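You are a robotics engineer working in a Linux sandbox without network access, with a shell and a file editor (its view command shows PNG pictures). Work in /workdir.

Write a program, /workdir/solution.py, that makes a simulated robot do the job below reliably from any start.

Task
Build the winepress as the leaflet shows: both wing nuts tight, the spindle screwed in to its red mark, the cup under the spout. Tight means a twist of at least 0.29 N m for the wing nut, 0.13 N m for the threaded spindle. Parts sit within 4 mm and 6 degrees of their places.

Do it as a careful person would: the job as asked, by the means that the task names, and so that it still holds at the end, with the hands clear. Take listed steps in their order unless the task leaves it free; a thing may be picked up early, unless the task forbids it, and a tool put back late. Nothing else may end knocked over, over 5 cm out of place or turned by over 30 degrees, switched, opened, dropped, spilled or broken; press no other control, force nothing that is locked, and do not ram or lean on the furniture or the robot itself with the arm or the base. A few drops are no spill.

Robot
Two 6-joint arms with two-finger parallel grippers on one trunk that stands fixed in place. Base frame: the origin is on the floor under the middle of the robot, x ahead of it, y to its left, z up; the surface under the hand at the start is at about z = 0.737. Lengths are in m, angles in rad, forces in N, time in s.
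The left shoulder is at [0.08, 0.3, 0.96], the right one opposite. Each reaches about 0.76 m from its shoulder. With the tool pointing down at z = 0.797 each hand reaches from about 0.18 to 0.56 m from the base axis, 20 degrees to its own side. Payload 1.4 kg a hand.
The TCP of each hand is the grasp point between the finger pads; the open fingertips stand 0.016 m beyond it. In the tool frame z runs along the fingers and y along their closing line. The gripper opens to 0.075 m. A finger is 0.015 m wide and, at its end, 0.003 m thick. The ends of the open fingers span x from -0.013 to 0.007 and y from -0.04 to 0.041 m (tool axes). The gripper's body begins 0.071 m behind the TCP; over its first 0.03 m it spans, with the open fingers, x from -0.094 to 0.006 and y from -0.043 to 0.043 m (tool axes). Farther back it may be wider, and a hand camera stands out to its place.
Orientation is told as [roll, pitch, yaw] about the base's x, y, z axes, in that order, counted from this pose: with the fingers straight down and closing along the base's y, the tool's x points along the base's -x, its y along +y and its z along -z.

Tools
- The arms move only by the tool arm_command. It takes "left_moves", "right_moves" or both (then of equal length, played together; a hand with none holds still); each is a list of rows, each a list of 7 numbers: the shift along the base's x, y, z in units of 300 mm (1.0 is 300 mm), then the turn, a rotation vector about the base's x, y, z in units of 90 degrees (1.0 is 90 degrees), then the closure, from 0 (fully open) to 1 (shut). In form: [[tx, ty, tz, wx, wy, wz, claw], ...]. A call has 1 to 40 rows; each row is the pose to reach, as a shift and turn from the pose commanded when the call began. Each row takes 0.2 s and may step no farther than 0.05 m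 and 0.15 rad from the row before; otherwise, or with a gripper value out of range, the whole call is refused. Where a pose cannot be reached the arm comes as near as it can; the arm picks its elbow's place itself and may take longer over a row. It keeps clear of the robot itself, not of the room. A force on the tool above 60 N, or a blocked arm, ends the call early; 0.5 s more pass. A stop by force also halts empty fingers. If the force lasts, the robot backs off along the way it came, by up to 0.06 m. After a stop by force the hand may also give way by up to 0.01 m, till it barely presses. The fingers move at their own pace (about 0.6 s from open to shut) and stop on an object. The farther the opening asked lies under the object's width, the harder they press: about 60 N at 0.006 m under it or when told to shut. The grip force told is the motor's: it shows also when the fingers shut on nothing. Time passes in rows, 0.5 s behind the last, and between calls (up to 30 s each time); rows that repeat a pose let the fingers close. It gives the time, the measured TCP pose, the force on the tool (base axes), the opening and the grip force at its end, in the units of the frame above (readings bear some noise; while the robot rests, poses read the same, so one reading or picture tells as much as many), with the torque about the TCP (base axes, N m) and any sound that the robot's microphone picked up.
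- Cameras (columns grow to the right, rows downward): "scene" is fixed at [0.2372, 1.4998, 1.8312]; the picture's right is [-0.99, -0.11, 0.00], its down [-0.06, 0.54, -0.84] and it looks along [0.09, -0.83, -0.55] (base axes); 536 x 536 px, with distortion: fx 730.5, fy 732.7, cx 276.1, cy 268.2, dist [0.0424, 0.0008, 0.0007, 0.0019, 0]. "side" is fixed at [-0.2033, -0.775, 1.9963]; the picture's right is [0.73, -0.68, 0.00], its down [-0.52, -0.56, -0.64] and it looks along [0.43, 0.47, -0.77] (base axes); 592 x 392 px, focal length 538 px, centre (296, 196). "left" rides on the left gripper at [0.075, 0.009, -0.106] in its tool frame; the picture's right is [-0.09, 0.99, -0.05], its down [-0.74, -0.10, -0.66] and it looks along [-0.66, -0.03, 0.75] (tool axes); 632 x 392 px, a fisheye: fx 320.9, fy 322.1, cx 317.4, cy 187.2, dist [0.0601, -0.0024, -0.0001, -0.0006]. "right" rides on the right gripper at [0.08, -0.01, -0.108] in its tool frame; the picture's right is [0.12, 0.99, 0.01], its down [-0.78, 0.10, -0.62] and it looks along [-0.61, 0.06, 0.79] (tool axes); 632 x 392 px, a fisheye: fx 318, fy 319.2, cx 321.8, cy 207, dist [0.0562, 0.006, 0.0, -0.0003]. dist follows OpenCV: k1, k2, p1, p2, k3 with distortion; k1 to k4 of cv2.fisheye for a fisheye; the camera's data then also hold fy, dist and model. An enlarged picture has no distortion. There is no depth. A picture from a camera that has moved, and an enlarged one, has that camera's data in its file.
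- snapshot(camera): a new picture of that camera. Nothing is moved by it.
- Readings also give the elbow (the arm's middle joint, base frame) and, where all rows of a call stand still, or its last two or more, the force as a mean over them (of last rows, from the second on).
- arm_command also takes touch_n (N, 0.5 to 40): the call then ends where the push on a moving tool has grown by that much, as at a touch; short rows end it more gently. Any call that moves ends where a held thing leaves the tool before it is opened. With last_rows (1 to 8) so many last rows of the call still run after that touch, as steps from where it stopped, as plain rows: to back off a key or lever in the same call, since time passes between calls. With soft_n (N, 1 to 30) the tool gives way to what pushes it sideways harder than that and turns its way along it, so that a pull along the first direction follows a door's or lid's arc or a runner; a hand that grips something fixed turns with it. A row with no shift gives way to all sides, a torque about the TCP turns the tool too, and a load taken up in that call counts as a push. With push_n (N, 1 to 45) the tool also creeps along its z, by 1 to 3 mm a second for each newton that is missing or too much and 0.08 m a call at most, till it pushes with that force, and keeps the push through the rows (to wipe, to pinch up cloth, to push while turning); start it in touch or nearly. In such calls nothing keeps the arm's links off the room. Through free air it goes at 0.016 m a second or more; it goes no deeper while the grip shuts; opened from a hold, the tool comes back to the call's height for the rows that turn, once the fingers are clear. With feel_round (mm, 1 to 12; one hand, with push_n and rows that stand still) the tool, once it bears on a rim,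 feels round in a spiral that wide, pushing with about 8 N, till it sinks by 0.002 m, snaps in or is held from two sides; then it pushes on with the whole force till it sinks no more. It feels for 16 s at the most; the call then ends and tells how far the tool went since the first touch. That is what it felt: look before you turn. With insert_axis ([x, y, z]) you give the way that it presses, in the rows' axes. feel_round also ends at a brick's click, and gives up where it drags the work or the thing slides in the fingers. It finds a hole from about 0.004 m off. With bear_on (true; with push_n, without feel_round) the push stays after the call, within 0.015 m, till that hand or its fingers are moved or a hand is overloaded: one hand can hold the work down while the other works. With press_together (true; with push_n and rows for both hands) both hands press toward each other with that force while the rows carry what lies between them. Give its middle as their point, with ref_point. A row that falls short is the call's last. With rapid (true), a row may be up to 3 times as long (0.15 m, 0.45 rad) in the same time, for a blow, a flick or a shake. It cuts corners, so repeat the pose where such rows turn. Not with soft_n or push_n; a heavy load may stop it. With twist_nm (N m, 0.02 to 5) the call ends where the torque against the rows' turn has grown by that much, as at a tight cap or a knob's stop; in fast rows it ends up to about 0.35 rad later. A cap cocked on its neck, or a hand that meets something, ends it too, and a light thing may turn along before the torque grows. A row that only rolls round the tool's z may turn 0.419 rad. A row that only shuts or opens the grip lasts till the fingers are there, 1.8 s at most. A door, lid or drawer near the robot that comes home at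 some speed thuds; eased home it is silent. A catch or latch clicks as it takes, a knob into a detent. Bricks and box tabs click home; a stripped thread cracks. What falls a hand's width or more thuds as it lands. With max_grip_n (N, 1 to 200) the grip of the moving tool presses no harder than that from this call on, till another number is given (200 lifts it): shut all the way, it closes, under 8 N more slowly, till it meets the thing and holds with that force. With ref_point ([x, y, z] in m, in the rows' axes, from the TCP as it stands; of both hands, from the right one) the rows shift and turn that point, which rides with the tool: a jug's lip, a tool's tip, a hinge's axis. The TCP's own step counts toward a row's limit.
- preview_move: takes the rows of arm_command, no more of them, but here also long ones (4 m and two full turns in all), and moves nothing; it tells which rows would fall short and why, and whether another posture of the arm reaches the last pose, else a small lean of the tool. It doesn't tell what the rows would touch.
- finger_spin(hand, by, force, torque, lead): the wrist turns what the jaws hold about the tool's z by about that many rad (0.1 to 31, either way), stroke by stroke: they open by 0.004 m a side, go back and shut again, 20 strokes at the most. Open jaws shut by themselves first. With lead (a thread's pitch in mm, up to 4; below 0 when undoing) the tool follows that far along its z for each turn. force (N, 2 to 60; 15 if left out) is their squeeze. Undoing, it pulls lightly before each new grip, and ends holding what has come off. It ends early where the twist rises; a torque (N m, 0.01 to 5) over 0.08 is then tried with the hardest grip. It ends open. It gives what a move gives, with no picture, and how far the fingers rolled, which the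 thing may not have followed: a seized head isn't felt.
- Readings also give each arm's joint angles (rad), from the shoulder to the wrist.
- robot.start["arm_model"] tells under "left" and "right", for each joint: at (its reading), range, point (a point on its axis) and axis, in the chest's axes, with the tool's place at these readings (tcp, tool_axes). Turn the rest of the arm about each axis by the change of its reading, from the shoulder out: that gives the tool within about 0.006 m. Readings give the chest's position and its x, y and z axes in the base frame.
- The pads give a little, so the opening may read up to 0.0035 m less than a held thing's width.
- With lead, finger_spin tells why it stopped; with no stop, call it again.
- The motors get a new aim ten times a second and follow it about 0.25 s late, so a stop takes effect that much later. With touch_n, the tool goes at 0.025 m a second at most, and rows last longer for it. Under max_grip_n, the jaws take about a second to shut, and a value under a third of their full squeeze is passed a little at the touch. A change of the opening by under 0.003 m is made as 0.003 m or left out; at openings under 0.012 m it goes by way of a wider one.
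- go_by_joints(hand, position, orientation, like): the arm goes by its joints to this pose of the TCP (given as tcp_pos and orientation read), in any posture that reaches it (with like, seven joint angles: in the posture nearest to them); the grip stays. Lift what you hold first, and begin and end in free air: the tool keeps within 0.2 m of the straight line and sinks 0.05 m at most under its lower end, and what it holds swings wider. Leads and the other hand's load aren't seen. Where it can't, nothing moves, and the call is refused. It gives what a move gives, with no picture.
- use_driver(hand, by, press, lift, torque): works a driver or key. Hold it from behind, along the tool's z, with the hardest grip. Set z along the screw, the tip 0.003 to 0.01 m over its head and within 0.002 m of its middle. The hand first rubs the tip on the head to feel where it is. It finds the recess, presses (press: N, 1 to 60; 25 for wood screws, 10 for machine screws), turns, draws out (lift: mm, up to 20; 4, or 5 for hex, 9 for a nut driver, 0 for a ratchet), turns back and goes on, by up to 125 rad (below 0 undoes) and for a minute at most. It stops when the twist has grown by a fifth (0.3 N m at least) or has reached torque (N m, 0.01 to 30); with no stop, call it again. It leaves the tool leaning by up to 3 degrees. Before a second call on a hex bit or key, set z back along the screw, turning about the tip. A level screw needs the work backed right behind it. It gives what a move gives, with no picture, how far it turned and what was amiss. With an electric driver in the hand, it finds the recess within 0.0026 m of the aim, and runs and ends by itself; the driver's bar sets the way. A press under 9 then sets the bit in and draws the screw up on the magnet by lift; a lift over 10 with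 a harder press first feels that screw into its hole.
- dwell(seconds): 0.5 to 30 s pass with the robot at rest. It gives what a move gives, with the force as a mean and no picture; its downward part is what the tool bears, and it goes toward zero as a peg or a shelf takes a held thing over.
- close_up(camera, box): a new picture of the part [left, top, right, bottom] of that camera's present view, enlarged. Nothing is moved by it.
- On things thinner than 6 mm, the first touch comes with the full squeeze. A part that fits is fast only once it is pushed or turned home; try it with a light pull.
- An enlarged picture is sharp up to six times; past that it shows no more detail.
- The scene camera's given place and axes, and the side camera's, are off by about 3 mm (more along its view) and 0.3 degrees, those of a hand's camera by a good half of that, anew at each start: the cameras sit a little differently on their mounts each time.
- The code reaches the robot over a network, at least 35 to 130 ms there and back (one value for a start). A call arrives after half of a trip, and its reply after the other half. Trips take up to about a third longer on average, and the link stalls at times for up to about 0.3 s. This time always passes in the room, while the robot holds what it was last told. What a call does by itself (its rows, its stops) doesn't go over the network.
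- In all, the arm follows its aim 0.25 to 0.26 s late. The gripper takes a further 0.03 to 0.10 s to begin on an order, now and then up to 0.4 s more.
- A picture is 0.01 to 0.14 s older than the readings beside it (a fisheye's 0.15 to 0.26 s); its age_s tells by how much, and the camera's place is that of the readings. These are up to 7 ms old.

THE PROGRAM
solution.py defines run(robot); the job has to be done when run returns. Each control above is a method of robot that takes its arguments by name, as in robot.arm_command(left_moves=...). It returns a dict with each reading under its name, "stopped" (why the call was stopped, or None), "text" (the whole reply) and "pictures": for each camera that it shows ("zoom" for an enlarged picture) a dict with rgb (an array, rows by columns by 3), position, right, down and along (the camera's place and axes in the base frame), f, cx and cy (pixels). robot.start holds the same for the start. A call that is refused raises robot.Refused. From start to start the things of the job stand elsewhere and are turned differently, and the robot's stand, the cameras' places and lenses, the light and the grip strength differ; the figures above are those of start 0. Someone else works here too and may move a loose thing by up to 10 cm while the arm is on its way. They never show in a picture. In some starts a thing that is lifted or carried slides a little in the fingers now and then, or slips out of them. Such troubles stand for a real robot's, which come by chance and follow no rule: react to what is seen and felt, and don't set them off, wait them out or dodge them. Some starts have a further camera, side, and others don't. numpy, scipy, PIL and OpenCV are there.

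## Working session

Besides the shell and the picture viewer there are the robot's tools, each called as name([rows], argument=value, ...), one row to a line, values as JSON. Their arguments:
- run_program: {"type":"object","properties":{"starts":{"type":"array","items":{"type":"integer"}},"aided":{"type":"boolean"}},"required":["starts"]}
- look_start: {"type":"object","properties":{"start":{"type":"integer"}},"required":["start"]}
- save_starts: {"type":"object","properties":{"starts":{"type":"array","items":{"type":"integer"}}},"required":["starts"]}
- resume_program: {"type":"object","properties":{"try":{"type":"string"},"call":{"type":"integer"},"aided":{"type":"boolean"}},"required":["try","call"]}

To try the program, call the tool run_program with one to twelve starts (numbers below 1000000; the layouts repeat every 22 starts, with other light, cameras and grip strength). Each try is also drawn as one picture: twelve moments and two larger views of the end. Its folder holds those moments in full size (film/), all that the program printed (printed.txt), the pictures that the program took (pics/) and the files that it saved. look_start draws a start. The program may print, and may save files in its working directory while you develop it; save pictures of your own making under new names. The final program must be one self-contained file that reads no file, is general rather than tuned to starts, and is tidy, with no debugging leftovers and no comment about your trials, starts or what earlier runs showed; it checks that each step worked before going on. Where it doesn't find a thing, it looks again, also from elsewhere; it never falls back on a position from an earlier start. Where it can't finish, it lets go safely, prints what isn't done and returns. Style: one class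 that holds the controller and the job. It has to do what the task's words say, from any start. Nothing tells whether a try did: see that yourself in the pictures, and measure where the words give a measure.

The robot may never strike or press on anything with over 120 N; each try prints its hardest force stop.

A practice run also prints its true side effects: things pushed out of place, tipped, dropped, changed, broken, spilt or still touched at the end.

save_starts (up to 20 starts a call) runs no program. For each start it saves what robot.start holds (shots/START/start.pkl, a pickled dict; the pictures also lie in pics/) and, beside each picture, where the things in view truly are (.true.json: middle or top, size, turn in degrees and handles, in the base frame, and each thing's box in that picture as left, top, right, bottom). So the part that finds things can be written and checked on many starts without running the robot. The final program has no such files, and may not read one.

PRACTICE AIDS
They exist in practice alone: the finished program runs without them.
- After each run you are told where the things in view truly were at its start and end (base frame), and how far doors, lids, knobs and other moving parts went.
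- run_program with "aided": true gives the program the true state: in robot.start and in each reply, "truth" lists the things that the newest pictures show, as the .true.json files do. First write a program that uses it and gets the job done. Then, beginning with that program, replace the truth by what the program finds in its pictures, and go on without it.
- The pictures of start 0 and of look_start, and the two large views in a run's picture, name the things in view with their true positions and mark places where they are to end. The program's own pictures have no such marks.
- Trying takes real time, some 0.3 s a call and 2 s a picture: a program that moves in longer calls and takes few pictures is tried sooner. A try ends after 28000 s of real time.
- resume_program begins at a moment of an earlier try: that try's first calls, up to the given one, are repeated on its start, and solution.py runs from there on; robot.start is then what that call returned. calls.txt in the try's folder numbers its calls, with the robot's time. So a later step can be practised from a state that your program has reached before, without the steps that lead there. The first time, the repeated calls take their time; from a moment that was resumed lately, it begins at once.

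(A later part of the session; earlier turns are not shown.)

```bash
cd /workdir; cat src/45_grips.py src/70_handling.py
```

```text
# ---------------------------------------------------------------- ways to hold the parts (millimetres and degrees)

@dataclasses.dataclass(eq=False)
class Grip:
    """A point of a part that lies between the pads, and the direction of the fingers."""
    at: tuple
    azimuth: float
    tilt: float
    width: float
    depth: float = 8  # of the point, from the fingers' ends
    spare: float = 8  # room on each side while the jaws are open
    cost: float = 0
    sink: float = 0  # so much deeper the fingers go where there is room
    above: float = 0  # so far above its seat the part is let go
    pivot: float = 0  # by so much the part may tip between the pads
    rough: np.ndarray = None  # for a grip in which the part may turn: the level frame in which the direction counts

    def tool(self, scale, pivot=0.0):
        """The hand's pose in the part's frame."""
        frame = pose(np.array(self.at) * scale, self.rough)
        return frame @ tool_pose((0, 0, 0), self.azimuth * DEG, (self.tilt - pivot) * DEG) @ pose((self.depth - 16) * MM * UP)

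    def opening(self, scale, spare=None):
        return min(self.width * scale + 2 * (spare or self.spare) * MM, FULL_OPENING)


def wall_grips(radius, width, angles, lowest, pivot):
    """Grips across a round wall; the fingers reach down to the lowest height."""
    return [Grip((radius * math.cos(angle * DEG), radius * math.sin(angle * DEG),
                  lowest + 8 * math.cos(tilt * DEG) + 6 * abs(math.sin(tilt * DEG))), angle + way, tilt, width,
                 above=1.5, pivot=pivot) for angle in angles for way in (90, -90) for tilt in TILTS]


TILTS = (-30, -15, 0, 15, 25, 32, 38, 43, 48, 53, 58, 64, 70, 76)
GRIPS = {
    "foot ring": wall_grips(57.4, 22.3, range(36, 145, 18), 3.5, 4),
    "top ring": wall_grips(57.4, 22.1, [0], 3.5, 0),
    "stave": [Grip((0, 0, 65), azimuth, tilt, width, 11, 6, cost) for tilt in TILTS
              for azimuth, width, cost in ((0, 10, 0.0), (90, 26, 0.1))]
             + [Grip((-7, 0, 66), 0, tilt, 10, 7, 6, 0.4) for tilt in TILTS[6:]]
             + [Grip((-9, 0, 66), 0, tilt, 10, 5, 6, 0.5) for tilt in (70, 76, 80)]
             + [Grip((0, 0, 73), 90, tilt, 26, 6, 6, 1.2, above=8) for tilt in TILTS[4:]]
             + [Grip((0, 0, 65), 90, tilt, 26, 0, 6, 0.7, sink=7) for tilt in range(54, 100, 8)],
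    "plate": [Grip((0, 0, 49), 0, tilt, 25.8, above=1.5) for tilt in TILTS]
             + [Grip((0, 0, 52), 0, tilt, 25.8, 6, cost=0.06 * above, above=above) for tilt in TILTS[5:11] for above in (6, 10, 14)],
    "beam": [Grip((0, 0, 15.5 + 5 * math.cos(tilt * DEG) + 6 * abs(math.sin(tilt * DEG))), azimuth, tilt, 26.6, 5)
             for azimuth in range(0, 180, 15) for tilt in TILTS],
    "wing nut": [Grip((0, 0, 16.4), 90, tilt, 41.6, 0, sink=7, pivot=max(4 * (tilt < 76), 9 - abs(tilt - 76) / 2))
                 for tilt in (-25, 0, 25, 44, 52, *range(40, 150, 8))],
    "spindle": [Grip((0, 0, 45), 90, tilt, 11.7, 3, sink=7) for tilt in range(54, 140, 8)],
    "cup": [Grip((0, 0, 26), 0, tilt, 50.5, 12, above=1.5) for tilt in TILTS]
           + [Grip((0, y, 37), 0, tilt, 3, 3, cost=0.6, above=1.5) for y in (23.8, -23.8) for tilt in TILTS[5:12]],
}

# For moving a part about the table: a point of it, its width there, and the azimuths in which the fingers meet it squarely.
ROUGH = {"wing nut": [((0, 0, 14.5), 41.6, (90, 270)), ((14, 0, 12), 26, (0, 180)), ((-14, 0, 12), 26, (0, 180))],
         "spindle": [((0, 0, 62), 24, (90, 270)), ((20, 0, HANDLE_Z), 20, (0, 180)), ((-20, 0, HANDLE_Z), 20, (0, 180))],
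         "stave": [((0, 0, 37.5), 40, (70, 110, 250, 290))]}


def rough_grips(part):
    """Grips from all sides on a part as it lies now."""
    level = (inv(part.pose) @ turn(z=heading(np.cross(UP, part.pose[:3, 2]) + 0.3 * part.pose[:3, 0])))[:3, :3]
    return [Grip(at, azimuth + skew, tilt, width, 0, cost=0.4 + abs(skew) / 20, sink=8, rough=level)
            for at, width, azimuths in ROUGH.get(part.name, []) for azimuth in azimuths
            for skew in (0, -22, 22) for tilt in (0, 18, 32, 40, 46)]


# In how many turns about its axis a part is alike.
TURNS = {"top ring": 24, "plate": 24, "cup": 24}
# These parts are not centred by their seats; they are let go within so many millimetres of the middle.
LOOSE_FITS = {"foot ring": 1.8, "top ring": 1.8, "plate": 2.7, "cup": 1.8}
FIRST_TURN = 70 * DEG  # by this much a thread has taken


@dataclasses.dataclass
class Thread:
    """How a part is screwed home: its pitch (mm), the twists (N m) that it needs and that it gets, and the holds on it.

    A hold is a height on the part and its width there; the holds take turns every quarter of the way round."""
    pitch: float
    needed: float
    twist: float
    holds: list
    tilts: tuple  # of the fingers, at which they clear the rest of the part

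    def opening(self, scale):
        """Of the jaws, while they go back round the part."""
        return min(self.holds[-1][1] * scale + 0.028, FULL_OPENING)


THREADS = {"wing nut": Thread(1.25, 0.29, 0.46, [(11.5, 16), (16, 41.6)], (70, 78, 62, 54)),
           "spindle": Thread(3.0, 0.13, 0.24, [(40, 11.7)], (86, 92, 82))}
    # ------------------------------------------------------------ choosing how to hold a part

    def ways_to_hold(self, part, path, seated=False, among=None, as_held=False):
        """For each arm and grip that can take the part through the poses of a path: the least strain, and the part's turn."""
        found, saved = {}, (part.parent, part.local)
        threaded = seated and part.name in THREADS
        for angle in np.linspace(0, 2 * PI, 24 if threaded else TURNS.get(part.name, 2), endpoint=False):
            frames = [frame @ turn(z=angle) for frame in path]
            part.parent, part.local = None, frames[-1]
            for arm, grip in itertools.product(self.arms, GRIPS[part.name]) if among is None else among:
                stages = frames[:-1] + [shifted(frames[-1], seated * grip.above * MM * UP)]
                stages += [frames[-1] @ turn(z=swing) for swing in (0.08, -FIRST_TURN)] * threaded
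                holds = [inv(saved[1])] if as_held else [grip.tool(self.scale, pivot) for pivot in sorted({0, seated * grip.pivot})]
                tools = [stage @ hold for hold in holds for stage in stages]
                strain = self.strain(arm, tools, grip.opening(self.scale, 3 if seated else 4.5), [part] * seated)
                strain += grip.cost + 0.4 * self.mishaps[arm, grip]
                if strain < found.get((arm, grip), [math.inf])[0]:
                    found[arm, grip] = strain, turn(z=angle)
        part.parent, part.local = saved
        return found

    def ways_to_lift(self, part, frame, among=None):
        return self.ways_to_hold(part, [shifted(frame, 0.025 * UP), frame], among=among)

    def ways_to_seat(self, part, path, held_by=None):
        among = held_by and [(held_by, held_by.grip)]
        return self.ways_to_hold(part, [shifted(path[0].pose, 0.01 * UP), path[-1].pose], True, among, bool(held_by))

    def plan(self, parts, ends):
        """The easiest move that takes one of the parts to its seat in one of the ways that serve there."""
        return min([Move(strain + ends[way][0], *way, part, part.pose @ spin, ends[way][1]) for part in parts
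                    for way, (strain, spin) in self.ways_to_lift(part, part.pose, ends).items()], default=Move())

    def free_spots(self, part, like, lean=0.0):
        """Random poses in which the part could be laid on the table: as is usual or as in the given one, but for a lean."""
        flats = list(rests(part.name, self.scale, True))
        if part.name != "stave":
            flats = flats[:int(like[2, 2] < 0.9)] + [min(flats, key=lambda rest: abs(rest[2, 2] - like[2, 2]))]
        points = np.c_[self.random.uniform(self.bounds[0] + 0.035, [0.1, self.bounds[1, 1]], (1500, 2)), np.zeros(1500)]
        for point in carry(self.press.pose, points):
            first, second = [turn(z=angle) for angle in self.random.uniform(0, 2 * PI, 2)]
            frame = pose(point) @ first @ turn(x=lean) @ second @ self.random.choice(flats)
            skin = part.skin(frame)
            if (abs(point[1]) < 0.5 and carry(inv(self.press.pose), skin)[:, 0].min() > self.bounds[0, 0]
                    and self.gaps(skin, [part, self.table]).min() > 0.018):
                yield shifted(frame, bool(lean) * (point[2] - skin[:, 2].min()) * UP)

    def hazard(self, part, spot):
        """What it counts against a spot that the part has to be carried there, and near to the table's front edge."""
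        inward = carry(inv(self.press.pose), spot[:3, 3])[0] - self.bounds[0, 0]
        return 2 * norm(spot[:3, 3] - part.at) + 12 * max(0.0, 0.12 - inward)

    def ways_to_stand(self, nut, ends):
        """For each arm and grip that can set a lying nut on its base, ready for one of the ends: the least strain, and its pose.

        The hand cannot tilt far enough over the table, so the nut is let go leaning and rights itself."""
        found, steep = {}, [way for way in ends if way[1].tilt < 60]
        for spot in itertools.islice(self.free_spots(nut, np.eye(4)), 600):
            onward = [strain + ends[way][0] for way, (strain, _) in self.ways_to_lift(nut, spot, steep).items()]
            for way in itertools.product(self.arms, [grip for grip in GRIPS[nut.name] if onward and 60 < grip.tilt < 85]):
                lean = (way[1].tilt - 52) * DEG
                frame = shifted(spot @ turn(x=lean), NUT_FOOT * self.scale * math.sin(lean) * UP)
                for strain, spin in self.ways_to_lift(nut, frame, [way]).values():
                    cost = (strain + min(onward)) / 2 + self.hazard(nut, spot) + (lean / 0.57) ** 8
                    if cost < found.get(way, [math.inf])[0]:
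                        found[way] = cost, frame @ spin
        return found

    def some(self, ways):
        """A few of each arm's ways to hold a part, drawn by lot; the easier ones more often."""
        drawn = sorted(ways, key=lambda way: ways[way][0] ** 2 * self.random.random())
        return [way for arm in self.arms for way in [way for way in drawn if way[0] is arm][:5]]

    def stopover(self, part, starts, ends):
        """A move that lays the part down elsewhere; at best where it can be taken up in one of the ways of the ends."""
        moves, serving = [], 0
        for spot in itertools.islice(self.free_spots(part, part.pose), 1200 // TURNS.get(part.name, 2)):
            onward = [strain + ends[way][0] for way, (strain, _) in self.ways_to_lift(part, spot, self.some(ends)).items()]
            for way, (strain, spin) in self.ways_to_lift(part, spot, self.some(starts) * bool(onward or not serving)).items():
                cost = strain + starts[way][0] + min(onward, default=20) + self.hazard(part, spot)
                moves.append(Move(cost, *way, part, part.pose @ starts[way][1], spot @ spin))
                serving += bool(onward)
            if serving > 40:
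                break
        return min(moves, default=Move())

    def handover(self, part, starts, ends):
        """A move that holds the part up for the other arm to take it over in one of the ways of the ends."""
        moves = []
        for _ in range(800 // TURNS.get(part.name, 2)):
            spot = pose(self.random.uniform((0.35, -0.3, 0.9), (0.6, 0.3, 1.05))) @ turn(z=self.random.uniform(0, 2 * PI))
            if self.gaps(part.skin(spot), [part]).min() < 0.04:
                continue
            gives, takes = [self.ways_to_lift(part, spot, self.some(ways)) for ways in (starts, ends)]
            for give, take in itertools.product(gives, takes):
                first, second = [way[0].solve(spot @ ways[way][1] @ way[1].tool(self.scale)) for way, ways in ((give, gives), (take, takes))]
                apart = give[0].apart(take[0].balls(second, 0.04), first) if give[0] is not take[0] else 0
                if apart > 0.035:
                    cost = starts[give][0] + gives[give][0] + takes[take][0] + ends[take][0] + 0.1 / apart
                    then = Move(cost, *take, part, spot @ takes[take][1], ends[take][1])
                    moves.append(Move(cost, *give, part, part.pose @ starts[give][1], spot @ gives[give][1], then))
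        return min(moves, default=Move())

    def detour(self, part, ends):
        """The easiest move after which a part that cannot go straight to its seat can be held anew."""
        exact, rough = [list(itertools.product(self.arms, grips)) for grips in (GRIPS[part.name], rough_grips(part))]
        starts, move = self.ways_to_lift(part, part.pose, exact + rough), Move()
        for enough in np.linspace(3.5, 9, 12):
            if starts and ends and move.strain > enough:
                move = min(move, self.stopover(part, starts, ends))
                if move.strain > 6 and "ring" in part.name:
                    move = min(move, self.handover(part, starts, ends))
        if starts and ends and move.strain > 20:  # it takes two stops: the first is where new grips open up
            fresh = {way: [9 + 3 * all(arm is not way[0] for arm, _ in ends)] for way in exact if way not in starts}
            move = min(move, *[self.stopover(part, starts, fresh) for _ in range(2)])
        return move

    # ------------------------------------------------------------ taking parts up and laying them down

    def in_hand(self, arm, loose=1.0):
        """Covariance of the held part's pose between the fingers."""
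        pivot = np.clip(0.2 / arm.held.radius, 3, 10)
        return spread(np.array([2, 1.5, 2]) * loose, np.array([0.4, 1, 0.4]) * pivot * loose, inv(arm.held.local) @ pose(0.008 * UP))

    def sight(self, arm, part, doubt):
        """Finds a part, with what it stands in, within some millimetres of where it was last seen."""
        base, doubts = part.parent if part.parent in self.things else part, {part: spread(0.3, 0.8)}
        group, views, other = [base] + [thing for thing in self.things if thing.parent is base], [self.shoot(arm)], self.other(arm)
        if other.held:
            doubts[part] = self.in_hand(other, doubt / 5)
            views.append(self.shoot(other))
        elif base is not self.press:
            doubts[base] = level_spread(base, doubt, doubt / len(group) ** 0.5)
        marks, was = [thing for thing in self.things if thing in (self.press, *group) and thing not in doubts], part.middle
        if self.look(views, doubts, marks, doubt * MM, 0.55) < 0.42 - 0.05 * min(2, self.missed(part)):
            self.misses.append((part.name, part.middle))
            part.attach(other.hand if other.held else None)
            raise Failed(f"the {part.name} is not where it was")
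        if norm(part.middle - was) > 0.022:
            raise Failed(f"the {part.name} has been moved")

    def way_in(self, arm, tool):
        """The direction from which the hand comes to a pose: from behind and above, more steeply where room is short."""
        ways = [unit(UP - share * tool[:3, 2]) for share in (1, 0.6, 0.3, 0)]
        return next((way for way in ways if self.strain(arm, [shifted(tool, 0.05 * way)], arm.opening) < math.inf), ways[0])

    def pick(self, move, lift=0.03):
        """Takes a part up and sees how it sits in the hand."""
        arm, grip, part = move.arm, move.grip, move.part
        part.local = part.local @ turn(z=heading((inv(part.pose) @ move.start)[:3, 0]))
        arm.grip, tool = grip, grip.tool(self.scale)
        openings = [grip.opening(self.scale, spare) for spare in (grip.spare, 6, 5, 4)]
        roomy = (wide for wide in openings if self.strain(arm, [part.pose @ tool], wide + MM, [part]) < math.inf)
        self.set_jaws(arm, next(roomy, openings[-1]))
        self.note("jaws", round((arm.opening - openings[0]) / MM)) if arm.opening < openings[0] - 1.5 * MM else None
        back = self.way_in(arm, part.pose @ tool)
        self.travel(arm, shifted(part.pose @ tool, 0.05 * back))
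        self.sight(arm, part, 5)
        self.settle(arm, shifted(part.pose @ tool, 0.025 * back), 2 * MM, 1)
        self.sight(arm, part, 2.5)
        goal = part.pose @ tool
        lowered = carry(goal, arm.hand.shape.corners * MM) - np.arange(0.25, 12, 0.5)[:, None, None] * MM * UP
        spare = 0.5 * MM * np.cumprod(self.gaps(lowered, [part]).min(1) > 0).sum()
        if grip.sink:  # the fingers' lowest corners go down to what the part lies on, right under the point that is gripped
            lean = np.clip(7 * goal[2, 0], -3.5, 3.5) * MM * unit(goal[:3, 0] * [1, 1, 0])
            goal = shifted(goal, lean - min(spare - 1.5 * MM, grip.sink * MM) * UP)
        self.settle(arm, goal, 1.2 * MM, 3, touching=grip.sink > 0)
        if norm(arm.lag) > 0.005:
            raise Failed(f"the fingers do not get around the {part.name}")
        if spare < grip.sink * MM:
            self.slide(arm, shifted(goal, -3 * MM * UP), 0.002)
        local = inv(arm.hand.pose) @ part.pose
        exact = grip.rough is None
        self.open(arm, exact * grip.width * self.scale - 0.01)
        self.note("closed", round(arm.opening / MM, 1), round(grip.width * self.scale / MM, 1), tw(offset(arm.hand.pose, part.pose @ tool)))
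        if not (-4.5 * MM < arm.opening - grip.width * self.scale < 4.5 * MM if exact else arm.grips):
            raise Failed(f"the {part.name} is not properly between the fingers")
        slotted = part.name == "stave" and part.parent is self.press
        part.parent, part.local, arm.held, arm.lay = arm.hand, local, part, move.start
        if self.other(arm).held:
            self.release(self.other(arm), 8)
            self.rest(self.other(arm))
        if slotted:
            self.draw_out(arm)
        else:
            self.slide(arm, shifted(arm.hand.pose, lift * UP), 0.007)
        arm.trim(0.6)
        if exact and self.look([self.shoot(arm)], {part: self.in_hand(arm)}, reach=0.008) < 0.3:
            raise Failed(f"the {part.name} is not seen in the hand")
        self.note("in hand", tw(offset(np.eye(4), part.local @ tool)))

    def wiggle(self, arm, tool, phase, rise=0.0):
        """Takes the held part once round a small circle about a pose of the hand, turning it to and fro."""
        axis, swing = carry(tool, arm.held.local[:3, 3]), min(0.0018 / arm.held.radius, 0.05)
        tools = [shifted(swung(tool, axis, swing * math.sin(angle + phase)), rot(angle * UP) @ [0.0015, 0, rise * angle / (2 * PI)])
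                 for angle in np.linspace(0, 2 * PI, 8)]
        self.play(arm, map(arm.solve, tools + [shifted(tool, rise * UP)]))

    def draw_out(self, arm):
        """Wiggles the held stave out of its slot; if the foot ring comes along, both are set down again."""
        stave, foot, start = arm.held, self.fitted("foot ring")[0], arm.hand.pose
        for turns in range(4):
            self.wiggle(arm, shifted(start, 0.004 * turns * UP), 2 * turns, 0.004)
        self.slide(arm, shifted(start, 0.028 * UP), 0.005)
        if self.inspect(arm, {foot: level_spread(foot, 0.5, 0.3, 0.05)}) < 0.3:
            self.slide(arm, start, 0.003)
            self.release(arm)
            stave.parent, stave.local = self.press, inv(self.press.pose) @ arm.lay
            raise Failed("the stave sticks in its slot")

    def hand_for(self, arm, frame):
        """The hand's pose that puts the held part at the frame."""
        return frame @ inv(arm.held.local)

    def release(self, arm, spare=4):
        """Lets go of the held part and backs off."""
        if norm(arm.lag) > 0.002:  # the arm first stops pressing
            self.play(arm, [arm.joints])
        if arm.held.parent is arm.hand:
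            arm.held.attach(None)
        opening, arm.held, arm.grip = arm.grip.opening(self.scale, spare), None, None
        self.open(arm, opening)
        self.back_off(arm)

    def back_off(self, arm):
        self.slide(arm, shifted(arm.hand.pose, 0.025 * unit(UP - arm.hand.pose[:3, 2])), 0.008)

    def touchdown(self, arm, frame):
        """The hand's pose that sets the held part on the table at a frame, as nearly as its turn in the fingers allows."""
        planned, part = frame @ arm.grip.tool(self.scale), arm.held
        for share in (1, 0.75, 0.5, 0.25, 0):
            tool = nudged(planned, share * offset(planned, self.hand_for(arm, frame)))
            tool = shifted(tool, (self.table.at[2] - part.skin(tool @ part.local)[:, 2].min()) * UP)
            if self.feasible(arm, tool):
                return tool
        return planned

    def lay_down(self, arm, frame):
        """Lays the held part on the table."""
        part = arm.held
        self.travel(arm, shifted(self.touchdown(arm, frame), 0.025 * UP))
        self.look([self.shoot(arm)], {part: self.in_hand(arm, 0.6)} if arm.grip.rough is None else {}, [self.press])
        tool = self.touchdown(arm, frame)
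        self.settle(arm, shifted(tool, 0.008 * UP), 1.5 * MM, 2)
        self.slide(arm, shifted(tool, -0.004 * UP), 0.002)
        self.release(arm, 8)
        part.local = shifted(frame, (part.at - frame[:3, 3]) * [1, 1, 0])
        if frame[2, 2] > 0.75:  # if it leans, it drops onto its base
            part.local = pose([*part.at[:2], self.table.at[2]]) @ turn(z=heading(frame[:3, 0]))

    def lay_aside(self, arm):
        """Lays the held part back where it lay, or else nearby.

        If its grip does not let it lie flat, it stays in the hand for another try; after that it is laid down edge first."""
        part = arm.held
        back = [arm.lay] * int(part.skin(arm.lay)[:, 2].min() < self.table.at[2] + 0.003)
        for lean in (0, 9 * DEG, 16 * DEG, 22 * DEG)[:self.mishaps[arm, arm.grip]]:
            ways = ((spot, self.ways_to_lift(part, spot, [(arm, arm.grip)]))
                    for spot in itertools.chain(back, self.free_spots(part, arm.lay, lean)))
            moves = (Move(strain + 3 * norm(spot[:3, 3] - part.at), end=spot @ spin)
                     for spot, way in ways for strain, spin in way.values())
            move = min(itertools.islice(moves, 30), default=None)
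            if move:
                self.lay_down(arm, move.end)
                break

    def draw_near(self, ring):
        """Hooks the fingertips into a ring that cannot be gripped where it lies, and draws it toward the robot."""
        moves = []
        for arm, tilt, roll, slant in itertools.product(self.arms, range(36, 61, 4), (-1, -0.5, 0, 0.5, 1), np.linspace(-0.8, 0.8, 9)):
            azimuth = heading(ring.at - arm.base)
            way = -rot((azimuth + slant) * UP)[:, 0]
            tip = ring.point(ring.shape.high * UP) + 36 * self.scale * way + 0.003 * UP
            tool = tool_pose(tip, azimuth, tilt * DEG) @ pose(-0.016 * UP) @ turn(z=roll)
            skin = np.vstack([ring.skin(shifted(ring.pose, far * way)) for far in (0.025, 0.05)])
            room = self.gaps(skin, [ring, self.table]).min()
            strain = self.strain(arm, [shifted(tool, far * way - 0.008 * UP) for far in (0, 0.05)], 0, [ring])
            moves.append(Move(strain + 2 * abs(slant) + 0.03 * tilt - 150 * min(room, 0.015), arm, start=tool, end=shifted(tool, 0.055 * way)))
        move = min(moves)
        if move.strain == math.inf:
            raise Failed(f"the {ring.name} is out of reach")
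        self.set_jaws(move.arm, 0)
        self.travel(move.arm, shifted(move.start @ pose(-0.02 * UP), 0.02 * UP))
        self.sight(move.arm, ring, 5)
        self.settle(move.arm, move.start, 2 * MM, 2)
        for tool, height in ((move.start, -0.011), (move.end, -0.011), (move.end, 0.02)):
            self.slide(move.arm, shifted(tool, height * UP), 0.005)
        ring.local = shifted(ring.local, 0.9 * (move.end - move.start)[:3, 3])

    def loose(self, name):
        """The parts of that name that are next in line: strays on the press, then those in the rack, then other strays."""
        parts = [part for part in self.named(name) if part.parent is not self.press or name not in COUNTS]
        if not parts:
            raise Failed(f"no {name} is found")
        return ([part for part in parts if norm((part.middle - self.press.at)[:2]) < 0.11]
                or [part for part in parts if part.parent] or parts)

    def fetch(self, parts, path):
        """Takes up one of the parts in a way that serves for its path into the press, if need be by way of other places."""
        name, seats = parts[0].name, self.ways_to_seat(parts[0], path)
        for arm in self.arms:
            if arm.held and (arm, arm.grip) in seats:
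                return Move(0, arm, arm.grip, arm.held, end=seats[arm, arm.grip][1])
        if name in ROUGH and not parts[0].parent:
            parts = [self.look_closer(self.plan(parts, seats).part or parts[0])]
        for stops in range(7):
            # Only the fingers' very ends get hold of a lying nut, so it is stood up before it is carried high.
            stands = name == "wing nut" and parts[0].pose[2, 2] < 0.9 and stops < 5 and self.ways_to_stand(parts[0], seats)
            ends = stands or seats
            move, detour = self.plan(parts, ends), Move()
            if move.strain > 3.5 + 3 * stops:
                detour = next((each for each in (self.detour(part, ends) for part in parts) if each.arm), detour)
            self.note("plan", name, *["stand"] * bool(stands), *[f"{m.strain:.1f} {m.arm.name} {m.grip.azimuth} {m.grip.tilt} {m.grip.above};" if m.arm else "-;" for m in (move, detour)])
            if stands:
                detour = min(move, detour)
            elif move < detour:
                self.pick(move)
                for _, spin in self.ways_to_seat(move.part, path, move.arm).values():
                    move.end = spin
                return move
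            if detour.then:
                self.pick(detour)
                self.travel(detour.arm, self.hand_for(detour.arm, detour.end))
                self.look([self.shoot(detour.arm)], {detour.part: self.in_hand(detour.arm)}, [self.press])
                self.settle(detour.arm, self.hand_for(detour.arm, detour.end), 2 * MM, 2)
                self.pick(detour.then)
                return detour.then
            if detour.arm:
                self.pick(detour)
                self.lay_down(detour.arm, detour.end)
            elif ends and "ring" in name:
                self.draw_near(parts[0])
            else:
                break
            parts = [self.look_closer(detour.part or parts[0])]
        self.daring = min(self.daring + 0.1, 0.3)
        raise Failed(f"no way to take the {name} to its place")
```

```bash
cd /workdir; cat src/75_placing.py src/90_job.py
```

```text
    # ------------------------------------------------------------ putting parts in place

    def watch(self, arm, points, tools):
        """Places the other arm's camera to see the points with this hand at its first pose, and clear of all of them."""
        other, middle, best = self.other(arm), np.mean(points, 0), (-math.inf, None)
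        working, *swept = [arm.balls(arm.solve(tool), arm.opening) for tool in [*tools, arm.hand.pose]]
        own = unit((tools[0] @ arm.mount)[:3, 3] - middle)
        poses = [other.hand.pose] + [other.stance(middle, -other.side * azimuth * DEG, dip * DEG, far)
                                     for azimuth in range(0, 121, 15) for dip in range(6, 55, 12) for far in (0.32, 0.38, 0.45)]
        for hand in poses:
            camera, strain = hand @ other.mount, self.strain(other, [hand], other.opening)
            local, rays = carry(inv(camera), points), unit(points - camera[:3, 3])
            if strain < math.inf:
                scene = [thing for thing in self.things if thing is not arm.held] + [Body("hand", other.hand.shape, hand)]
                seen = cast(scene, camera[:3, 3], rays)[0] > norm(local, axis=1) - 0.012
                seen &= other.camera.inside(other.camera.lens(local), 15)
                seen &= np.all(norm(np.cross(rays[:, None], working[:, :3] - camera[:3, 3]), axis=-1) > working[:, 3], 1)
                joints = other.solve(hand)
                apart = min(other.apart(np.vstack([working, *swept]), joints) - 0.09,
                            self.gaps(other.balls(joints, other.opening)).min(), 0.03)
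                score = (3 * seen.mean() + norm(np.cross(own, rays[0])) - 0.3 * strain + 60 * apart
                         - 2 * norm(local[0]) + 0.5 * (hand is poses[0]))
                best = max(best, (score, hand), key=lambda entry: entry[0])
        if best[1] is not poses[0]:
            self.travel(other, best[1])
            self.get_bearings(other)

    def inspect(self, arm, doubts, reach=0.004, sure=0.42):
        """Fits a part at the press, and what else is in doubt, to enlarged views from both hands; tells how well."""
        part = next(iter(doubts))
        views = [self.shoot(each, part.middle - 0.01 * UP, part.radius + 0.025) for each in (arm, self.other(arm))]
        marks = [thing for thing in self.fitted("foot ring") + self.fitted("beam") + [self.press] if thing not in doubts]
        return self.look(views, doubts, marks, reach, sure)

    def line_up(self, arm, gate, onward):
        """Brings the held part, by sight, to just above a frame on its path; tells whether it got near."""
        part, base = arm.held, gate.parent
        within = 0.7 * MM + 0.005 * part.radius
        for attempt in range(6):
            doubts = {part: self.in_hand(arm, 0.25 if attempt else 0.6)}
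            if base is not self.press:
                doubts[base] = level_spread(base, 0.5, 0.3, 0.05)
            if self.inspect(arm, doubts, 0.003 if attempt else 0.006) < 0.25:
                raise Failed(f"the {part.name} is not seen in the hand")
            goal = shifted(gate.pose, 0.003 * UP)
            error = offset(part.pose, goal)
            self.note("line up", tw(error))
            tools = [self.hand_for(arm, frame) for frame in (goal, shifted(onward.pose, 0.004 * UP))]
            if norm(error[3:]) > 0.5 or not all(self.feasible(arm, tool, 0.0055) for tool in tools):
                raise Failed(f"the {part.name} has turned in the fingers")
            miss = math.hypot(*error[:2], 0.4 * error[2], 0.5 * part.radius * norm(error[3:]))
            if miss < within * (1 + 0.15 * attempt):
                break
            if error[2] > 0.003 and norm(error[:2]) > 0.002:  # too low to go sideways
                self.settle(arm, shifted(arm.hand.pose, error[2] * UP), 2 * MM, 2)
            self.settle(arm, tools[0], 0.8 * within)
        return miss < 0.005

    def seek(self, arm, gate):
        """Lowers the held part past a frame at which it may catch, feeling about if it does; tells whether it passed."""
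        part = arm.held
        aim = self.hand_for(arm, shifted(gate.pose, -0.0065 * UP))
        self.slide(arm, aim, 0.0015)
        for attempt in range(7):
            if attempt % 2 or 0.004 < gate.at[2] - part.at[2] < 0.0052:
                self.inspect(arm, {part: self.in_hand(arm, 0.4)})
            error = part.at - gate.at
            self.note("seek", tw(offset(gate.pose, part.pose)), arm.force)
            passed = error[2] < (-0.0022 if part.name in THREADS and attempt > 2 else -0.004)  # a thread may take that early
            if passed or norm(error[:2]) > 0.0035:
                return passed
            aim = shifted(aim, -0.6 * error * [1, 1, 0] - 0.0005 * UP)
            self.wiggle(arm, aim, 2 * attempt)
        return False

    def ease(self, arm, gate):
        """Sets a part that has tipped in the fingers and jams upright again, and wiggles it on toward a frame."""
        tool = self.hand_for(arm, gate.pose)
        if self.feasible(arm, shifted(tool, 0.004 * UP)):
            self.slide(arm, tool, 0.002)
            self.wiggle(arm, tool, 0)
            self.inspect(arm, {arm.held: self.in_hand(arm, 0.4)})

    def misplacement(self, part, seat):
        """The shift and turn from a seat to a part, less the turns that do not matter."""
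        yaw = heading((inv(seat.pose) @ part.pose)[:3, 0])
        return offset(seat.pose, part.pose @ turn(z=wrap(yaw, PI) * (part.name in ("foot ring", "beam")) - yaw))

    def sits(self, part, seat, aside=3.2, above=2.5):
        """Whether a part is at its seat, or at most so many millimetres beside and above it."""
        error = self.misplacement(part, seat)
        aside += 1.5 * (part.name == "plate" and not any(arm.held for arm in self.arms))  # the foot ring keeps it nearer
        self.note("seat", tw(error)) if norm(error[:3]) < 0.03 else None
        return norm(error[:2]) < aside * MM and -0.01 < error[2] < above * MM and norm(error[3:]) < 5.5 * DEG

    def nearly_at(self, part, frame, within):
        """Whether a part is so near to a frame of its path that it can go there straight."""
        error = self.misplacement(part, frame)
        return norm(error[:2]) + part.radius * norm(error[3:]) < within and abs(error[2]) < within / 3

    def lower(self, arm, path):
        """Takes the held part from above its path down to its seat at the path's end."""
        part, seat, above = arm.held, path[-1], arm.grip.above
        loose, threaded = part.name in LOOSE_FITS, part.name in THREADS
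        # A part that fits loosely is lined up once more and set down lightly, for a push would make it skid.
        heights = max(above - 1, 1.2) - np.array([1, 0]) if loose else [above - 4]
        path = path[:-1] + [Body("gate", None, shifted(seat.local, z * MM * UP), seat.parent) for z in heights]
        above = FOOT_HEIGHT - 2 if part.name == "plate" else above + (2.6 if loose else 4.5)
        for attempt in range(6):
            for gate, onward in zip(path, path[1:]):
                drop = gate.at[2] - onward.at[2]
                if not self.line_up(arm, gate, onward) or drop > 0.004 and not self.seek(arm, gate):
                    break
                short = 0.0 if onward is path[-1] else 0.003 + 0.05 * drop
                tool = self.hand_for(arm, shifted(onward.pose, short * UP))
                self.slide(arm, tool, 0.003 + 0.04 * drop)
            else:
                self.settle(arm, tool, 1.3 * MM, 2 * loose)
                self.inspect(arm, {part: self.in_hand(arm, 0.4)})
                if part.name == "stave" and not self.sits(part, seat, 5, above):
                    self.ease(arm, onward)
                    above = max(above, min(above + 2.5, 9))  # from there it drops home by itself
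                aside = LOOSE_FITS[part.name] + 0.3 * attempt if loose else 5
                if self.sits(part, seat, aside, above) and (not threaded or self.start_thread(arm, seat)):
                    return
            path = path[path.index(gate):]
            self.slide(arm, self.hand_for(arm, shifted(gate.pose, (0.005 if drop > 0 else 0.003) * UP)), 0.003)
        raise Failed(f"the {part.name} does not go into its place")

    def put(self, arm, path):
        """Puts the held part into the press along a path of frames, lets go and sees that it sits."""
        part, seat, threaded = arm.held, path[-1], arm.held.name in THREADS
        afar = not self.nearly_at(part, path[0], 0.036)
        start = self.hand_for(arm, shifted(path[0].pose, 0.014 * UP)) if afar else arm.hand.pose
        end = self.hand_for(arm, shifted(seat.pose, arm.grip.above * MM * UP))
        tools = [start, end, swung(end, seat.at, -FIRST_TURN * threaded)]
        if afar:
            if not all(self.feasible(arm, tool) for tool in tools):
                raise Failed(f"the {part.name} sits askew in the fingers")
            self.travel(arm, start)
        skin, droop = part.skin(path[0].pose), arm.droop
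        self.watch(arm, np.r_[[path[0].at], skin[::len(skin) // 12 + 1]], tools)
        try:
            self.lower(arm, path)
        except Failed:
            arm.droop = droop
            self.play(arm, [arm.joints] * 2)
            if not arm.held:
                self.back_off(arm)
                raise
            # A plate that is through the top ring stays, for it would take the ring along on its way out.
            if part.name != "plate" or part.at[2] > self.fitted("top ring")[0].at[2] - 0.01:
                self.slide(arm, start, 0.006)
                if not threaded or not self.on_thread(part, path[0]):  # if it stays down, its thread has taken after all
                    raise
        if threaded:
            part.attach(self.press)
            self.release(arm, 15)
        else:
            self.release(arm, 8 if part.name == "cup" else 4)
            part.local = shifted(part.pose, (seat.at - part.at) * UP)
            hidden = part.name == "plate"  # only its knob shows now, which does not tell a tilt from a shift
            part.attach(self.press if hidden else None)
            if self.inspect(arm, {part: spread(2, 0.3 if hidden else 2)}, 0.006) < 0.3 or not self.sits(part, seat):
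                raise Failed(f"the {part.name} does not sit in its place")

    def retake(self, part, path):
        """Takes hold of a loosely fitting part that stands nearly on its path; returns the move and the rest of the path."""
        rest = next((path[k:] for k in reversed(range(len(path))) if self.nearly_at(part, path[k], 0.023)), [])
        if not rest or part.name not in LOOSE_FITS or any(arm.held for arm in self.arms):
            return None
        part.parent, part.local = None, nudged(rest[0].pose, self.misplacement(part, rest[0]))
        ways = self.ways_to_hold(part, [part.pose, rest[-1].pose], True)
        move = min([Move(strain, *way, part, part.pose @ spin, spin) for way, (strain, spin) in ways.items()], default=None)
        if move:
            self.pick(move, 0.003)
        return move and (move, rest)
    # ------------------------------------------------------------ the job

    def install(self, parts, *path):
        """Puts one of the parts into the press along a path of frames, unless one sits there already; returns that part."""
        seat = path[-1]
        part = next((part for part in parts if self.sits(part, seat, 3.2 + 4 * self.daring)), None)
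        if not part:
            move, path = self.retake(parts[0], path) or (self.fetch(parts, path), path)
            self.put(move.arm, [Body("gate", None, gate.local @ move.end, gate.parent) for gate in path])
            part = move.part
        part.attach(self.press)
        if part.name not in THREADS:
            play = np.array([1, 1, 0, 0, 0, 1]) * (part.name not in ("beam", "stave"))
            part.local = inv(self.press.pose) @ nudged(seat.pose, play * self.misplacement(part, seat))
        return part

    def fitted(self, name):
        return [part for part in self.named(name) if part.parent is self.press]

    def set_foot_ring(self):
        path = [self.press.spot(0, 0, z, PI / 2) for z in (STUD_TOP, CONE_TOP, TRAY_TOP)]
        path[0].local = path[0].local @ turn(x=-5 * DEG)  # with its far side raised, it is easier to reach over the studs
        self.install(self.loose("foot ring"), *path)

    def slots(self):
        """The mouth and the floor of each slot of the foot ring, the far ones first."""
        return [[foot.spot(*slot_frame(k)[:2, 3], z, k * 36 * DEG) for z in (FOOT_HEIGHT, SLOT_FLOOR)]
                for foot in self.fitted("foot ring") for k in (5, 4, 6, 3, 7, 2, 8, 1, 9, 0)]

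    def set_stave(self, number):
        """Fills a slot; if that takes a grip for which the rack leaves no room, by way of a nearer slot."""
        slot, *others = self.slots()[number:]
        if self.standing_in(slot):
            return
        parked = [stave for other in others for stave in self.standing_in(other)]
        staves = parked if len(parked) == 1 else self.loose("stave")
        ends = self.ways_to_seat(staves[0], slot)
        least, relay = self.plan(staves, ends).strain, None
        for other in others * bool(least > 3.5 and not parked):
            onward = self.ways_to_lift(staves[0], other[1].pose, ends)
            if onward:
                strain = (min(onward[way][0] + ends[way][0] for way in onward)
                          + self.plan(staves, self.ways_to_seat(staves[0], other)).strain)
                least, relay = (strain, other) if strain < least else (least, relay)
        self.install([self.install(staves, *relay)] if relay else staves, *slot)

    def standing_in(self, slot):
        """The stave in a slot, as a list; it is taken to stand square there."""
        staves = [stave for stave in self.named("stave") if norm(stave.middle - slot[1].point(stave.shape.middle)) < 0.006]
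        for stave in staves:
            stave.parent, stave.local = self.press, inv(self.press.pose) @ slot[1].pose
        return staves

    def set_top_ring(self):
        self.install(self.loose("top ring"), *[self.press.spot(0, 0, z, PI / 2) for z in (STAVE_TOP, STAVE_TOP - GROOVE)])

    def set_plate(self):
        """Lowers the plate through both rings, and sees whether it has pushed the upper one aside."""
        top, foot = self.fitted("top ring")[0], self.fitted("foot ring")[0]
        self.install(self.loose("plate"), top.spot(0, 0, TOP_HEIGHT), foot.spot(0, 0, FOOT_HEIGHT), self.press.spot(0, 0, TRAY_TOP, PI / 2))
        self.inspect(self.arms[0], {top: level_spread(top, 1.5, 0.3, 0.05)})

    def set_beam(self):
        self.install(self.loose("beam"), *[self.press.spot(0, 0, z, PI / 2) for z in (STUD_TOP, SHOULDER)])

    def set_screw(self, name, y, top, taken, home):
        """Starts a threaded part, unless it is on its thread already, and screws it home."""
        top, taken, home = [self.press.spot(0, y, z) for z in (top, taken, home)]
        started = [part for part in self.named(name) if part.parent in (None, self.press) and self.on_thread(part, top)]
        part = started[0] if started else self.install(self.loose(name), top, taken)
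        if part not in self.tight:
            self.tighten(part, home)

    def set_nut(self, side):
        self.set_screw("wing nut", side * POST_Y, STUD_TOP, STUD_TOP - 6, SHOULDER + BEAM_HEIGHT)

    def set_spindle(self):
        bush = SHOULDER + BUSH_TOP
        self.set_screw("spindle", 0, bush, bush - 10, bush - RED_MARK)

    def set_cup(self):
        self.install(self.loose("cup"), *[self.press.spot(x, 0, BOARD_TOP) for x in (CUP_X - 24, CUP_X)])

    def mind_top_ring(self):
        """Sees from above whether the top ring has been nudged aside since it was set, and if so sets it right."""
        top = self.fitted("top ring")[0]
        for arm in self.arms:
            self.rest(arm, -0.2)
            self.get_bearings(arm)
        self.inspect(self.arms[0], {top: level_spread(top, 3, 0.3, 0.5)}, 0.008)
        self.set_top_ring()

    def steps(self):
        return [("find the parts", self.survey), ("set the foot ring", self.set_foot_ring),
                *[(f"set stave {k + 1}", functools.partial(self.set_stave, k)) for k in range(10)],
                ("look over the staves", self.survey), ("set the top ring", self.set_top_ring),
                ("set the plate", self.set_plate), ("keep the top ring centred", self.set_top_ring), ("set the beam", self.set_beam),
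                ("tighten the left wing nut", lambda: self.set_nut(1)), ("tighten the right wing nut", lambda: self.set_nut(-1)),
                ("screw in the spindle", self.set_spindle), ("set the cup", self.set_cup),
                ("keep the top ring centred", self.mind_top_ring), ("look over the finished press", self.survey)]

    def withdraw(self):
        """Lays down what a hand holds, and takes both hands clear."""
        for arm in sorted(self.arms, key=lambda arm: (bool(arm.held), arm.hand.at[2])):
            self.mishaps[arm, arm.grip] += 1
            if arm.held:
                self.lay_aside(arm)
            elif arm.grips or arm.squeeze > 3:
                self.open(arm, arm.opening + 0.014)
            self.rest(arm, 0.4)
            if not arm.held:
                arm.grip = None
                arm.anchor()

    def build(self):
        """Takes the steps in their order; after a setback it withdraws, looks over the table and tries again."""
        steps, number, setbacks, upset = self.steps(), 0, collections.Counter(), False
        while number < len(steps) and setbacks[number] < 12:
            what, step = steps[number]
            try:
                if upset:
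                    self.withdraw()
                    if step != self.survey:
                        self.survey()
                step()
                self.note("DONE", what)
                number, upset, self.daring = number + 1, False, 0.0
            except Exception as trouble:  # whatever went wrong, a held part has to be laid down safely
                print(f"Trying to {what}: {trouble}.")
                if not isinstance(trouble, Failed): __import__("traceback").print_exc(file=__import__("sys").stdout)  # dev
                setbacks[number] += 1
                number, upset = (1, False) if isinstance(trouble, Undone) else (number, True)
        if steps[number:]:
            with contextlib.suppress(Failed, self.robot.Refused):
                self.withdraw()
            print("Not done: " + ", ".join(what for what, _ in steps[number:]) + ".")


def run(robot):
    Builder(robot).build()
```

```bash
cd /workdir; cat src/50_motion.py; cat dev/lib.py | head -120; cat dev/build.py; cat dev/go.py | head -90
```

```text
# ---------------------------------------------------------------- the controller and the job

class Failed(Exception):
    """A step did not come out as it should."""


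class Undone(Failed):
    """What an earlier step did holds no longer."""


@dataclasses.dataclass
class Move:
    """An arm takes a part, standing at a start pose, by a grip; the end is its next pose, or its turn at its seat."""
    strain: float = math.inf
    arm: Arm = None
    grip: Grip = None
    part: Body = None
    start: np.ndarray = None
    end: np.ndarray = None
    then: "Move" = None  # the other arm's move, if it takes the part over in the air

    def __lt__(self, other):
        return self.strain < other.strain


class Builder:
    """Finds the parts, moves the arms and builds the press."""

    REST = np.array([0.0, 0.0, 1.76, 1.38, 0.0, 0.0])  # high above the table, the camera looking down on it

    def __init__(self, robot):
        self.robot = robot
        self.arms = [Arm(name, robot.start) for name in ("left", "right")]
        self.press = Body("press", SHAPES["press"], pose((0.55, 0, 0.737)))
        self.table = Body("table", SHAPES["table"], parent=self.press)
        self.trunk = Body("trunk", SHAPES["trunk"], pose(robot.start["chest position"]))
        self.things, self.scale = [self.press], MM
        self.bounds = BENCH * MM  # of the table top, in the press's x and y
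        self.surveys = 0
        self.misses = []  # names and places of parts that were not there at a closer look
        self.mishaps = collections.Counter()  # how often each arm has had a setback with each grip
        self.daring = 0.0  # by what share the margins of room and reach are cut, where no way was found with them
        self.tight = []  # the parts that are screwed home
        self.random = np.random.default_rng(0)

    # ------------------------------------------------------------ moving

    def other(self, arm):
        return self.arms[arm is self.arms[0]]

    def play(self, arm, route):
        """Takes the arm through joint angles, a row each."""
        poses, stopped = arm.commands(route), ""
        while poses and not stopped:
            turns = [rotvec(command @ inv(arm.command)) for command in poses[:40]]
            count = next((k + 1 for k, vector in enumerate(turns) if norm(vector) > 2.7), len(turns))
            rows = [[*(command - arm.command)[:3, 3] / 0.3, *vector / (PI / 2), arm.claw]
                    for command, vector in zip(poses[:count], turns)]
            reply = self.robot.arm_command(**{arm.name + "_moves": np.array(rows).tolist()})
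            for each in self.arms:
                each.update(reply)
            arm.command, poses = poses[count - 1], poses[count:]
            stopped = reply["text"] if reply["stopped"] or "out of reach" in reply["text"] else ""
        if stopped and reply["stopped"]:  # both arms are now commanded to where they are
            for each in self.arms:
                each.command, each.aim = each.read, each.joints
        elif norm(arm.lag) < 0.006 and norm(arm.aim - arm.joints) < 0.12:
            stopped = ""
        elif stopped:
            arm.anchor()
        if arm.held and ("left the tool" in stopped or arm.grip.width > 5 and not arm.grips):
            lost, arm.held = arm.held, None
            lost.attach(None)  # it may be stuck here, or back where it lay
            self.things.append(Body(lost.name, lost.shape, arm.lay, scale=lost.scale))
            raise Failed(f"the {lost.name} slipped out of the fingers")
        if stopped and "left the tool" not in stopped:  # fingers that slide off a fixed part do no harm
            raise Failed(f"the {arm.name} arm was stopped on its way")

    def slide(self, arm, goal, step=0.012):
        """Moves the hand straight to a pose, by about the given step a row."""
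        self.play(arm, map(arm.solve, line(arm.place(arm.aim), goal, step) + [goal]))

    def settle(self, arm, goal, within=1.0 * MM, tries=4, touching=False):
        """Brings the hand, or what it holds, to a pose in free air, or just touching, as exactly as the joints allow."""
        point, lever = (np.eye(4), 0.02) if arm.held is None else (arm.held.local, 0.5 * arm.held.radius)
        droop = arm.droop
        for _ in range(tries):
            error = offset(arm.hand.pose @ point, goal @ point)
            if math.hypot(norm(error[:3]), lever * norm(error[3:])) < within:
                break
            arm.trim(0.85 if norm(arm.lag) > 0.003 else 0.5)
            self.slide(arm, goal, 0.002 + 0.15 * norm(error[:3]))
            if norm(arm.force) > 22 and norm(arm.lag) > 0.003:
                arm.droop = droop
                if touching:
                    break
                raise Failed(f"the {arm.name} hand meets something")

    def open(self, arm, opening):
        arm.claw = claw_for(opening)
        self.play(arm, [arm.aim] * 2)

    # ------------------------------------------------------------ finding ways

    def gaps(self, balls, ignore=()):
        """How far each ball or point is from the things, the table, the trunk and the walls at the table's far and right ends."""
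        points, radii = balls[..., :3].reshape(-1, 3), balls[..., 3:].sum(-1).ravel()
        over = carry(inv(self.press.pose), points)[:, :2]
        gaps = np.minimum(over[:, 1] - self.bounds[0, 1], (self.bounds[1] + [0, 0.1] - over).min(1)) + 0.02
        for body in self.things + [self.table, self.trunk]:
            if body not in ignore:
                gaps = np.minimum(gaps, body.distance(points, radii + 0.03))
        return (gaps - radii).reshape(balls.shape[:-1])

    def clearance(self, arm, route):
        """For each set of joint angles: how near arm, hand and load come to anything else."""
        load = None if arm.held is None else arm.held.skin(arm.held.local)
        balls = np.array([arm.balls(joints, arm.opening, load) for joints in route])
        return np.minimum(self.gaps(balls, [arm.held]).min(1), self.other(arm).apart(balls) - 0.04).clip(None, 0.03)

    def strain(self, arm, tools, opening, ignore=()):
        """How awkward a series of hand poses is: infinite if one is out of reach or too near to something."""
        route, slack = [], 1.0
        for tool in tools:
            route.append(arm.solve(tool))
            slack = min(slack, arm.slack(route[-1]) + 0.1 * self.daring)
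            if slack < 0.04:
                return math.inf
        balls = np.array([arm.balls(joints, opening) for joints in route])
        wanted = np.clip(0.15 * norm(balls[0, :, :3] - tools[0][:3, 3], axis=1), 0.004, 0.02)
        room = min(1.0, (self.gaps(balls, ignore) / wanted).min() + self.daring)
        return 0.1 / slack + 0.3 / room + 0.2 * (route[0][0] ** 2 + route[0][4] ** 2) if room > 0.25 else math.inf

    def feasible(self, arm, tool, graze=0.0035):
        """Whether a hand that holds a part can just get to a pose."""
        joints = arm.solve(tool)
        return arm.slack(joints) > -0.04 and self.gaps(arm.balls(joints, arm.opening), [arm.held]).min() > -graze

    def escape(self, arm, joints):
        """Joint angles that lead in short steps from these into free air."""
        route, ways = [joints], unit(np.array([way for way in np.ndindex(3, 3, 3) if way != (1, 1, 1)]) - 1.0)
        room, count = self.clearance(arm, route)[0], 1
        ways = np.r_[ways, [-arm.forward(joints)[:3, 2]]]
        while room < 0.027 and count < 6 and len(route) < 20:
            tool = arm.forward(route[-1])
            lines = [[arm.inverse(shifted(tool, 0.014 * (k + 1) * way)) for k in range(count)] for way in ways]
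            rooms = self.clearance(arm, np.vstack(lines)).reshape(-1, count)
            free = (rooms.min(1) > min(room, 0.006) - 0.001) & [arm.slack(steps[-1]) > 0 for steps in lines]
            gains = (rooms[:, -1] - room + 0.002 * ways[:, 2]) * free
            if gains.max() > 0.0003:
                route, room, count = route + lines[gains.argmax()], rooms[gains.argmax(), -1], 1
            else:
                count += 2
        return route

    def route(self, arm, goal):
        """Joint angles, a row apart, that lead clear of everything to the goal's: as far as free air goes, and the rest."""
        out, back = self.escape(arm, arm.joints), self.escape(arm, goal)[::-1]
        ends = np.array([out[-1], back[0]])
        room = self.clearance(arm, ends) - 0.003
        above = np.c_[ends[:, 0], np.tile(self.REST[1:4], (2, 1)), ends[:, 4:]]
        for attempt in range(150):
            wild = min(1.0, attempt / 25)
            vias = ends + (above - ends) * self.random.uniform(0, wild, (2, 1))
            vias[:, 1] -= self.random.uniform(0, 0.8 * wild, 2)
            vias += self.random.normal(0, 0.003 * attempt, (2, 6))
            route = arm.paced([ends[0], *np.clip(vias, *arm.limits.T), ends[1]])
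            places = np.array([arm.forward(joints)[:3, 3] for joints in route])
            if arm.held and not attempt:  # a load goes the straight way where it can
                places = np.linspace(places[0], places[-1], len(route))
                route = [arm.inverse(pose(place, arm.forward(joints)[:3, :3])) for place, joints in zip(places, route)]
                if min(map(arm.slack, route)) < 0 or np.abs(np.diff(route, axis=0)).max() > 0.3:
                    continue
            needed = np.min([room[end] + 0.15 * norm(places - places[end], axis=1) for end in (0, -1)], 0)
            if np.all(self.clearance(arm, route) >= np.minimum(needed, 0.025 - 0.00008 * attempt)):
                return out[1:] + route[1:], back[1:]
        raise Failed(f"no free way for the {arm.name} arm")

    def travel(self, arm, goal):
        """Takes the arm through free air to a pose, or to a set of joint angles; the other arm makes way if need be."""
        joints, other, load = goal if goal.ndim == 1 else arm.solve(goal), self.other(arm), arm.held
        if arm.slack(joints) < -0.1:
            raise Failed(f"a pose is out of the {arm.name} arm's reach")
        for attempt in range(3):
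            if goal.ndim > 1 and not other.held and (attempt or other.apart(arm.balls(joints, arm.opening)) < 0.07):
                self.rest(other, 0.7)
            try:
                for leg in filter(None, self.route(arm, np.clip(joints, *arm.limits.T))):
                    self.play(arm, leg + leg[-1:] * 3)
                    self.note("   leg", arm.lag / MM)
                    if norm(arm.lag) > 0.035 and norm(arm.force) > 12:
                        raise Failed(f"the {arm.name} arm is caught")
                    arm.trim(0.85 if norm(arm.lag) > 0.007 else 0.5)
                return
            except Failed as trouble:
                self.note("travel:", trouble)
                if attempt == 2 or arm.held is not load:
                    raise

    def set_jaws(self, arm, opening):
        """Takes the empty hand into free air and gives it an opening there."""
        self.play(arm, self.escape(arm, arm.joints)[1:])
        self.open(arm, opening)

    def rest(self, arm, swing=0.3):
        """Lifts the arm out of the way, swung outward by the given angle."""
        joints = self.REST + [arm.side * swing, 0, 0, 0, 0, 0]
        if norm(joints - arm.joints) > 0.1:
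            self.travel(arm, joints)
import glob as _g, pickle, json, time, sys, os
def source():
    out=''
    for f in sorted(_g.glob('/workdir/src/[0-9]*.py')):
        t=open(f).read().rstrip('\n')+'\n'
        out+=('' if not out else '\n' if t.startswith('    ') else '\n\n')+t
    return out
_p=f'/workdir/tmp/all_{os.getpid()%8}.py'; open(_p,'w').write(source()); exec(compile(source(),_p,'exec'))
exec(compile(open('/workdir/dev/aids.py').read(),'/workdir/dev/aids.py','exec'))
"""build.py [experiment.py] [NAME=VALUE ...] -> /workdir/solution.py"""
import sys
exec(open('/workdir/dev/lib.py').read().split('_p=')[0])
text=source()
for a in sys.argv[1:]:
    if a==sys.argv[1]: text+='\n'+open('/workdir/dev/aids.py').read()
    text+='\n'+(a if '=' in a else open(a).read())+'\n'
compile(text,'solution.py','exec'); open('/workdir/solution.py','w').write(text); print(len(text.splitlines()),'lines')
CP=None; PREP=lambda b:0; FIRST=0; LAST=99; ONLY=None; MAXFAIL=3
class Enough(BaseException): pass
def run(robot):
    import traceback, builtins
    b=begin(robot,CP); PREP(b); out=sys.stdout; sys.stdout=open('log.txt','w'); t0=time.time(); fails=[]; last=['']
    steps=[s for k,s in enumerate(b.steps()) if ((k in ONLY) if ONLY else FIRST<=k<=LAST)]
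    Builder.steps=lambda s: steps
    def pr(*a,**k):
        k['flush']=True
        if a and a[0]=='DONE': last[0]=a[1]; return mark(b,f'{a[1]} real {time.time()-t0:.0f}')
        builtins.print(*a,**k)
        if a and str(a[0]).startswith('Trying'):
            fails.append(f'@{b.robot.n}'+a[0].split(':')[1].replace(' the','')[:34]); mark(b,'FAIL')
            if len(fails)>=MAXFAIL: raise Enough
    globals()['print']=pr
    try: b.build()
    except Enough: pass
    except Exception as e:
        traceback.print_exc(file=sys.stdout); mark(b,'CRASH'); fails.append('CRASH '+repr(e))
    sys.stdout=out; print('last:',last[0],*fails,'real',round(time.time()-t0))
```

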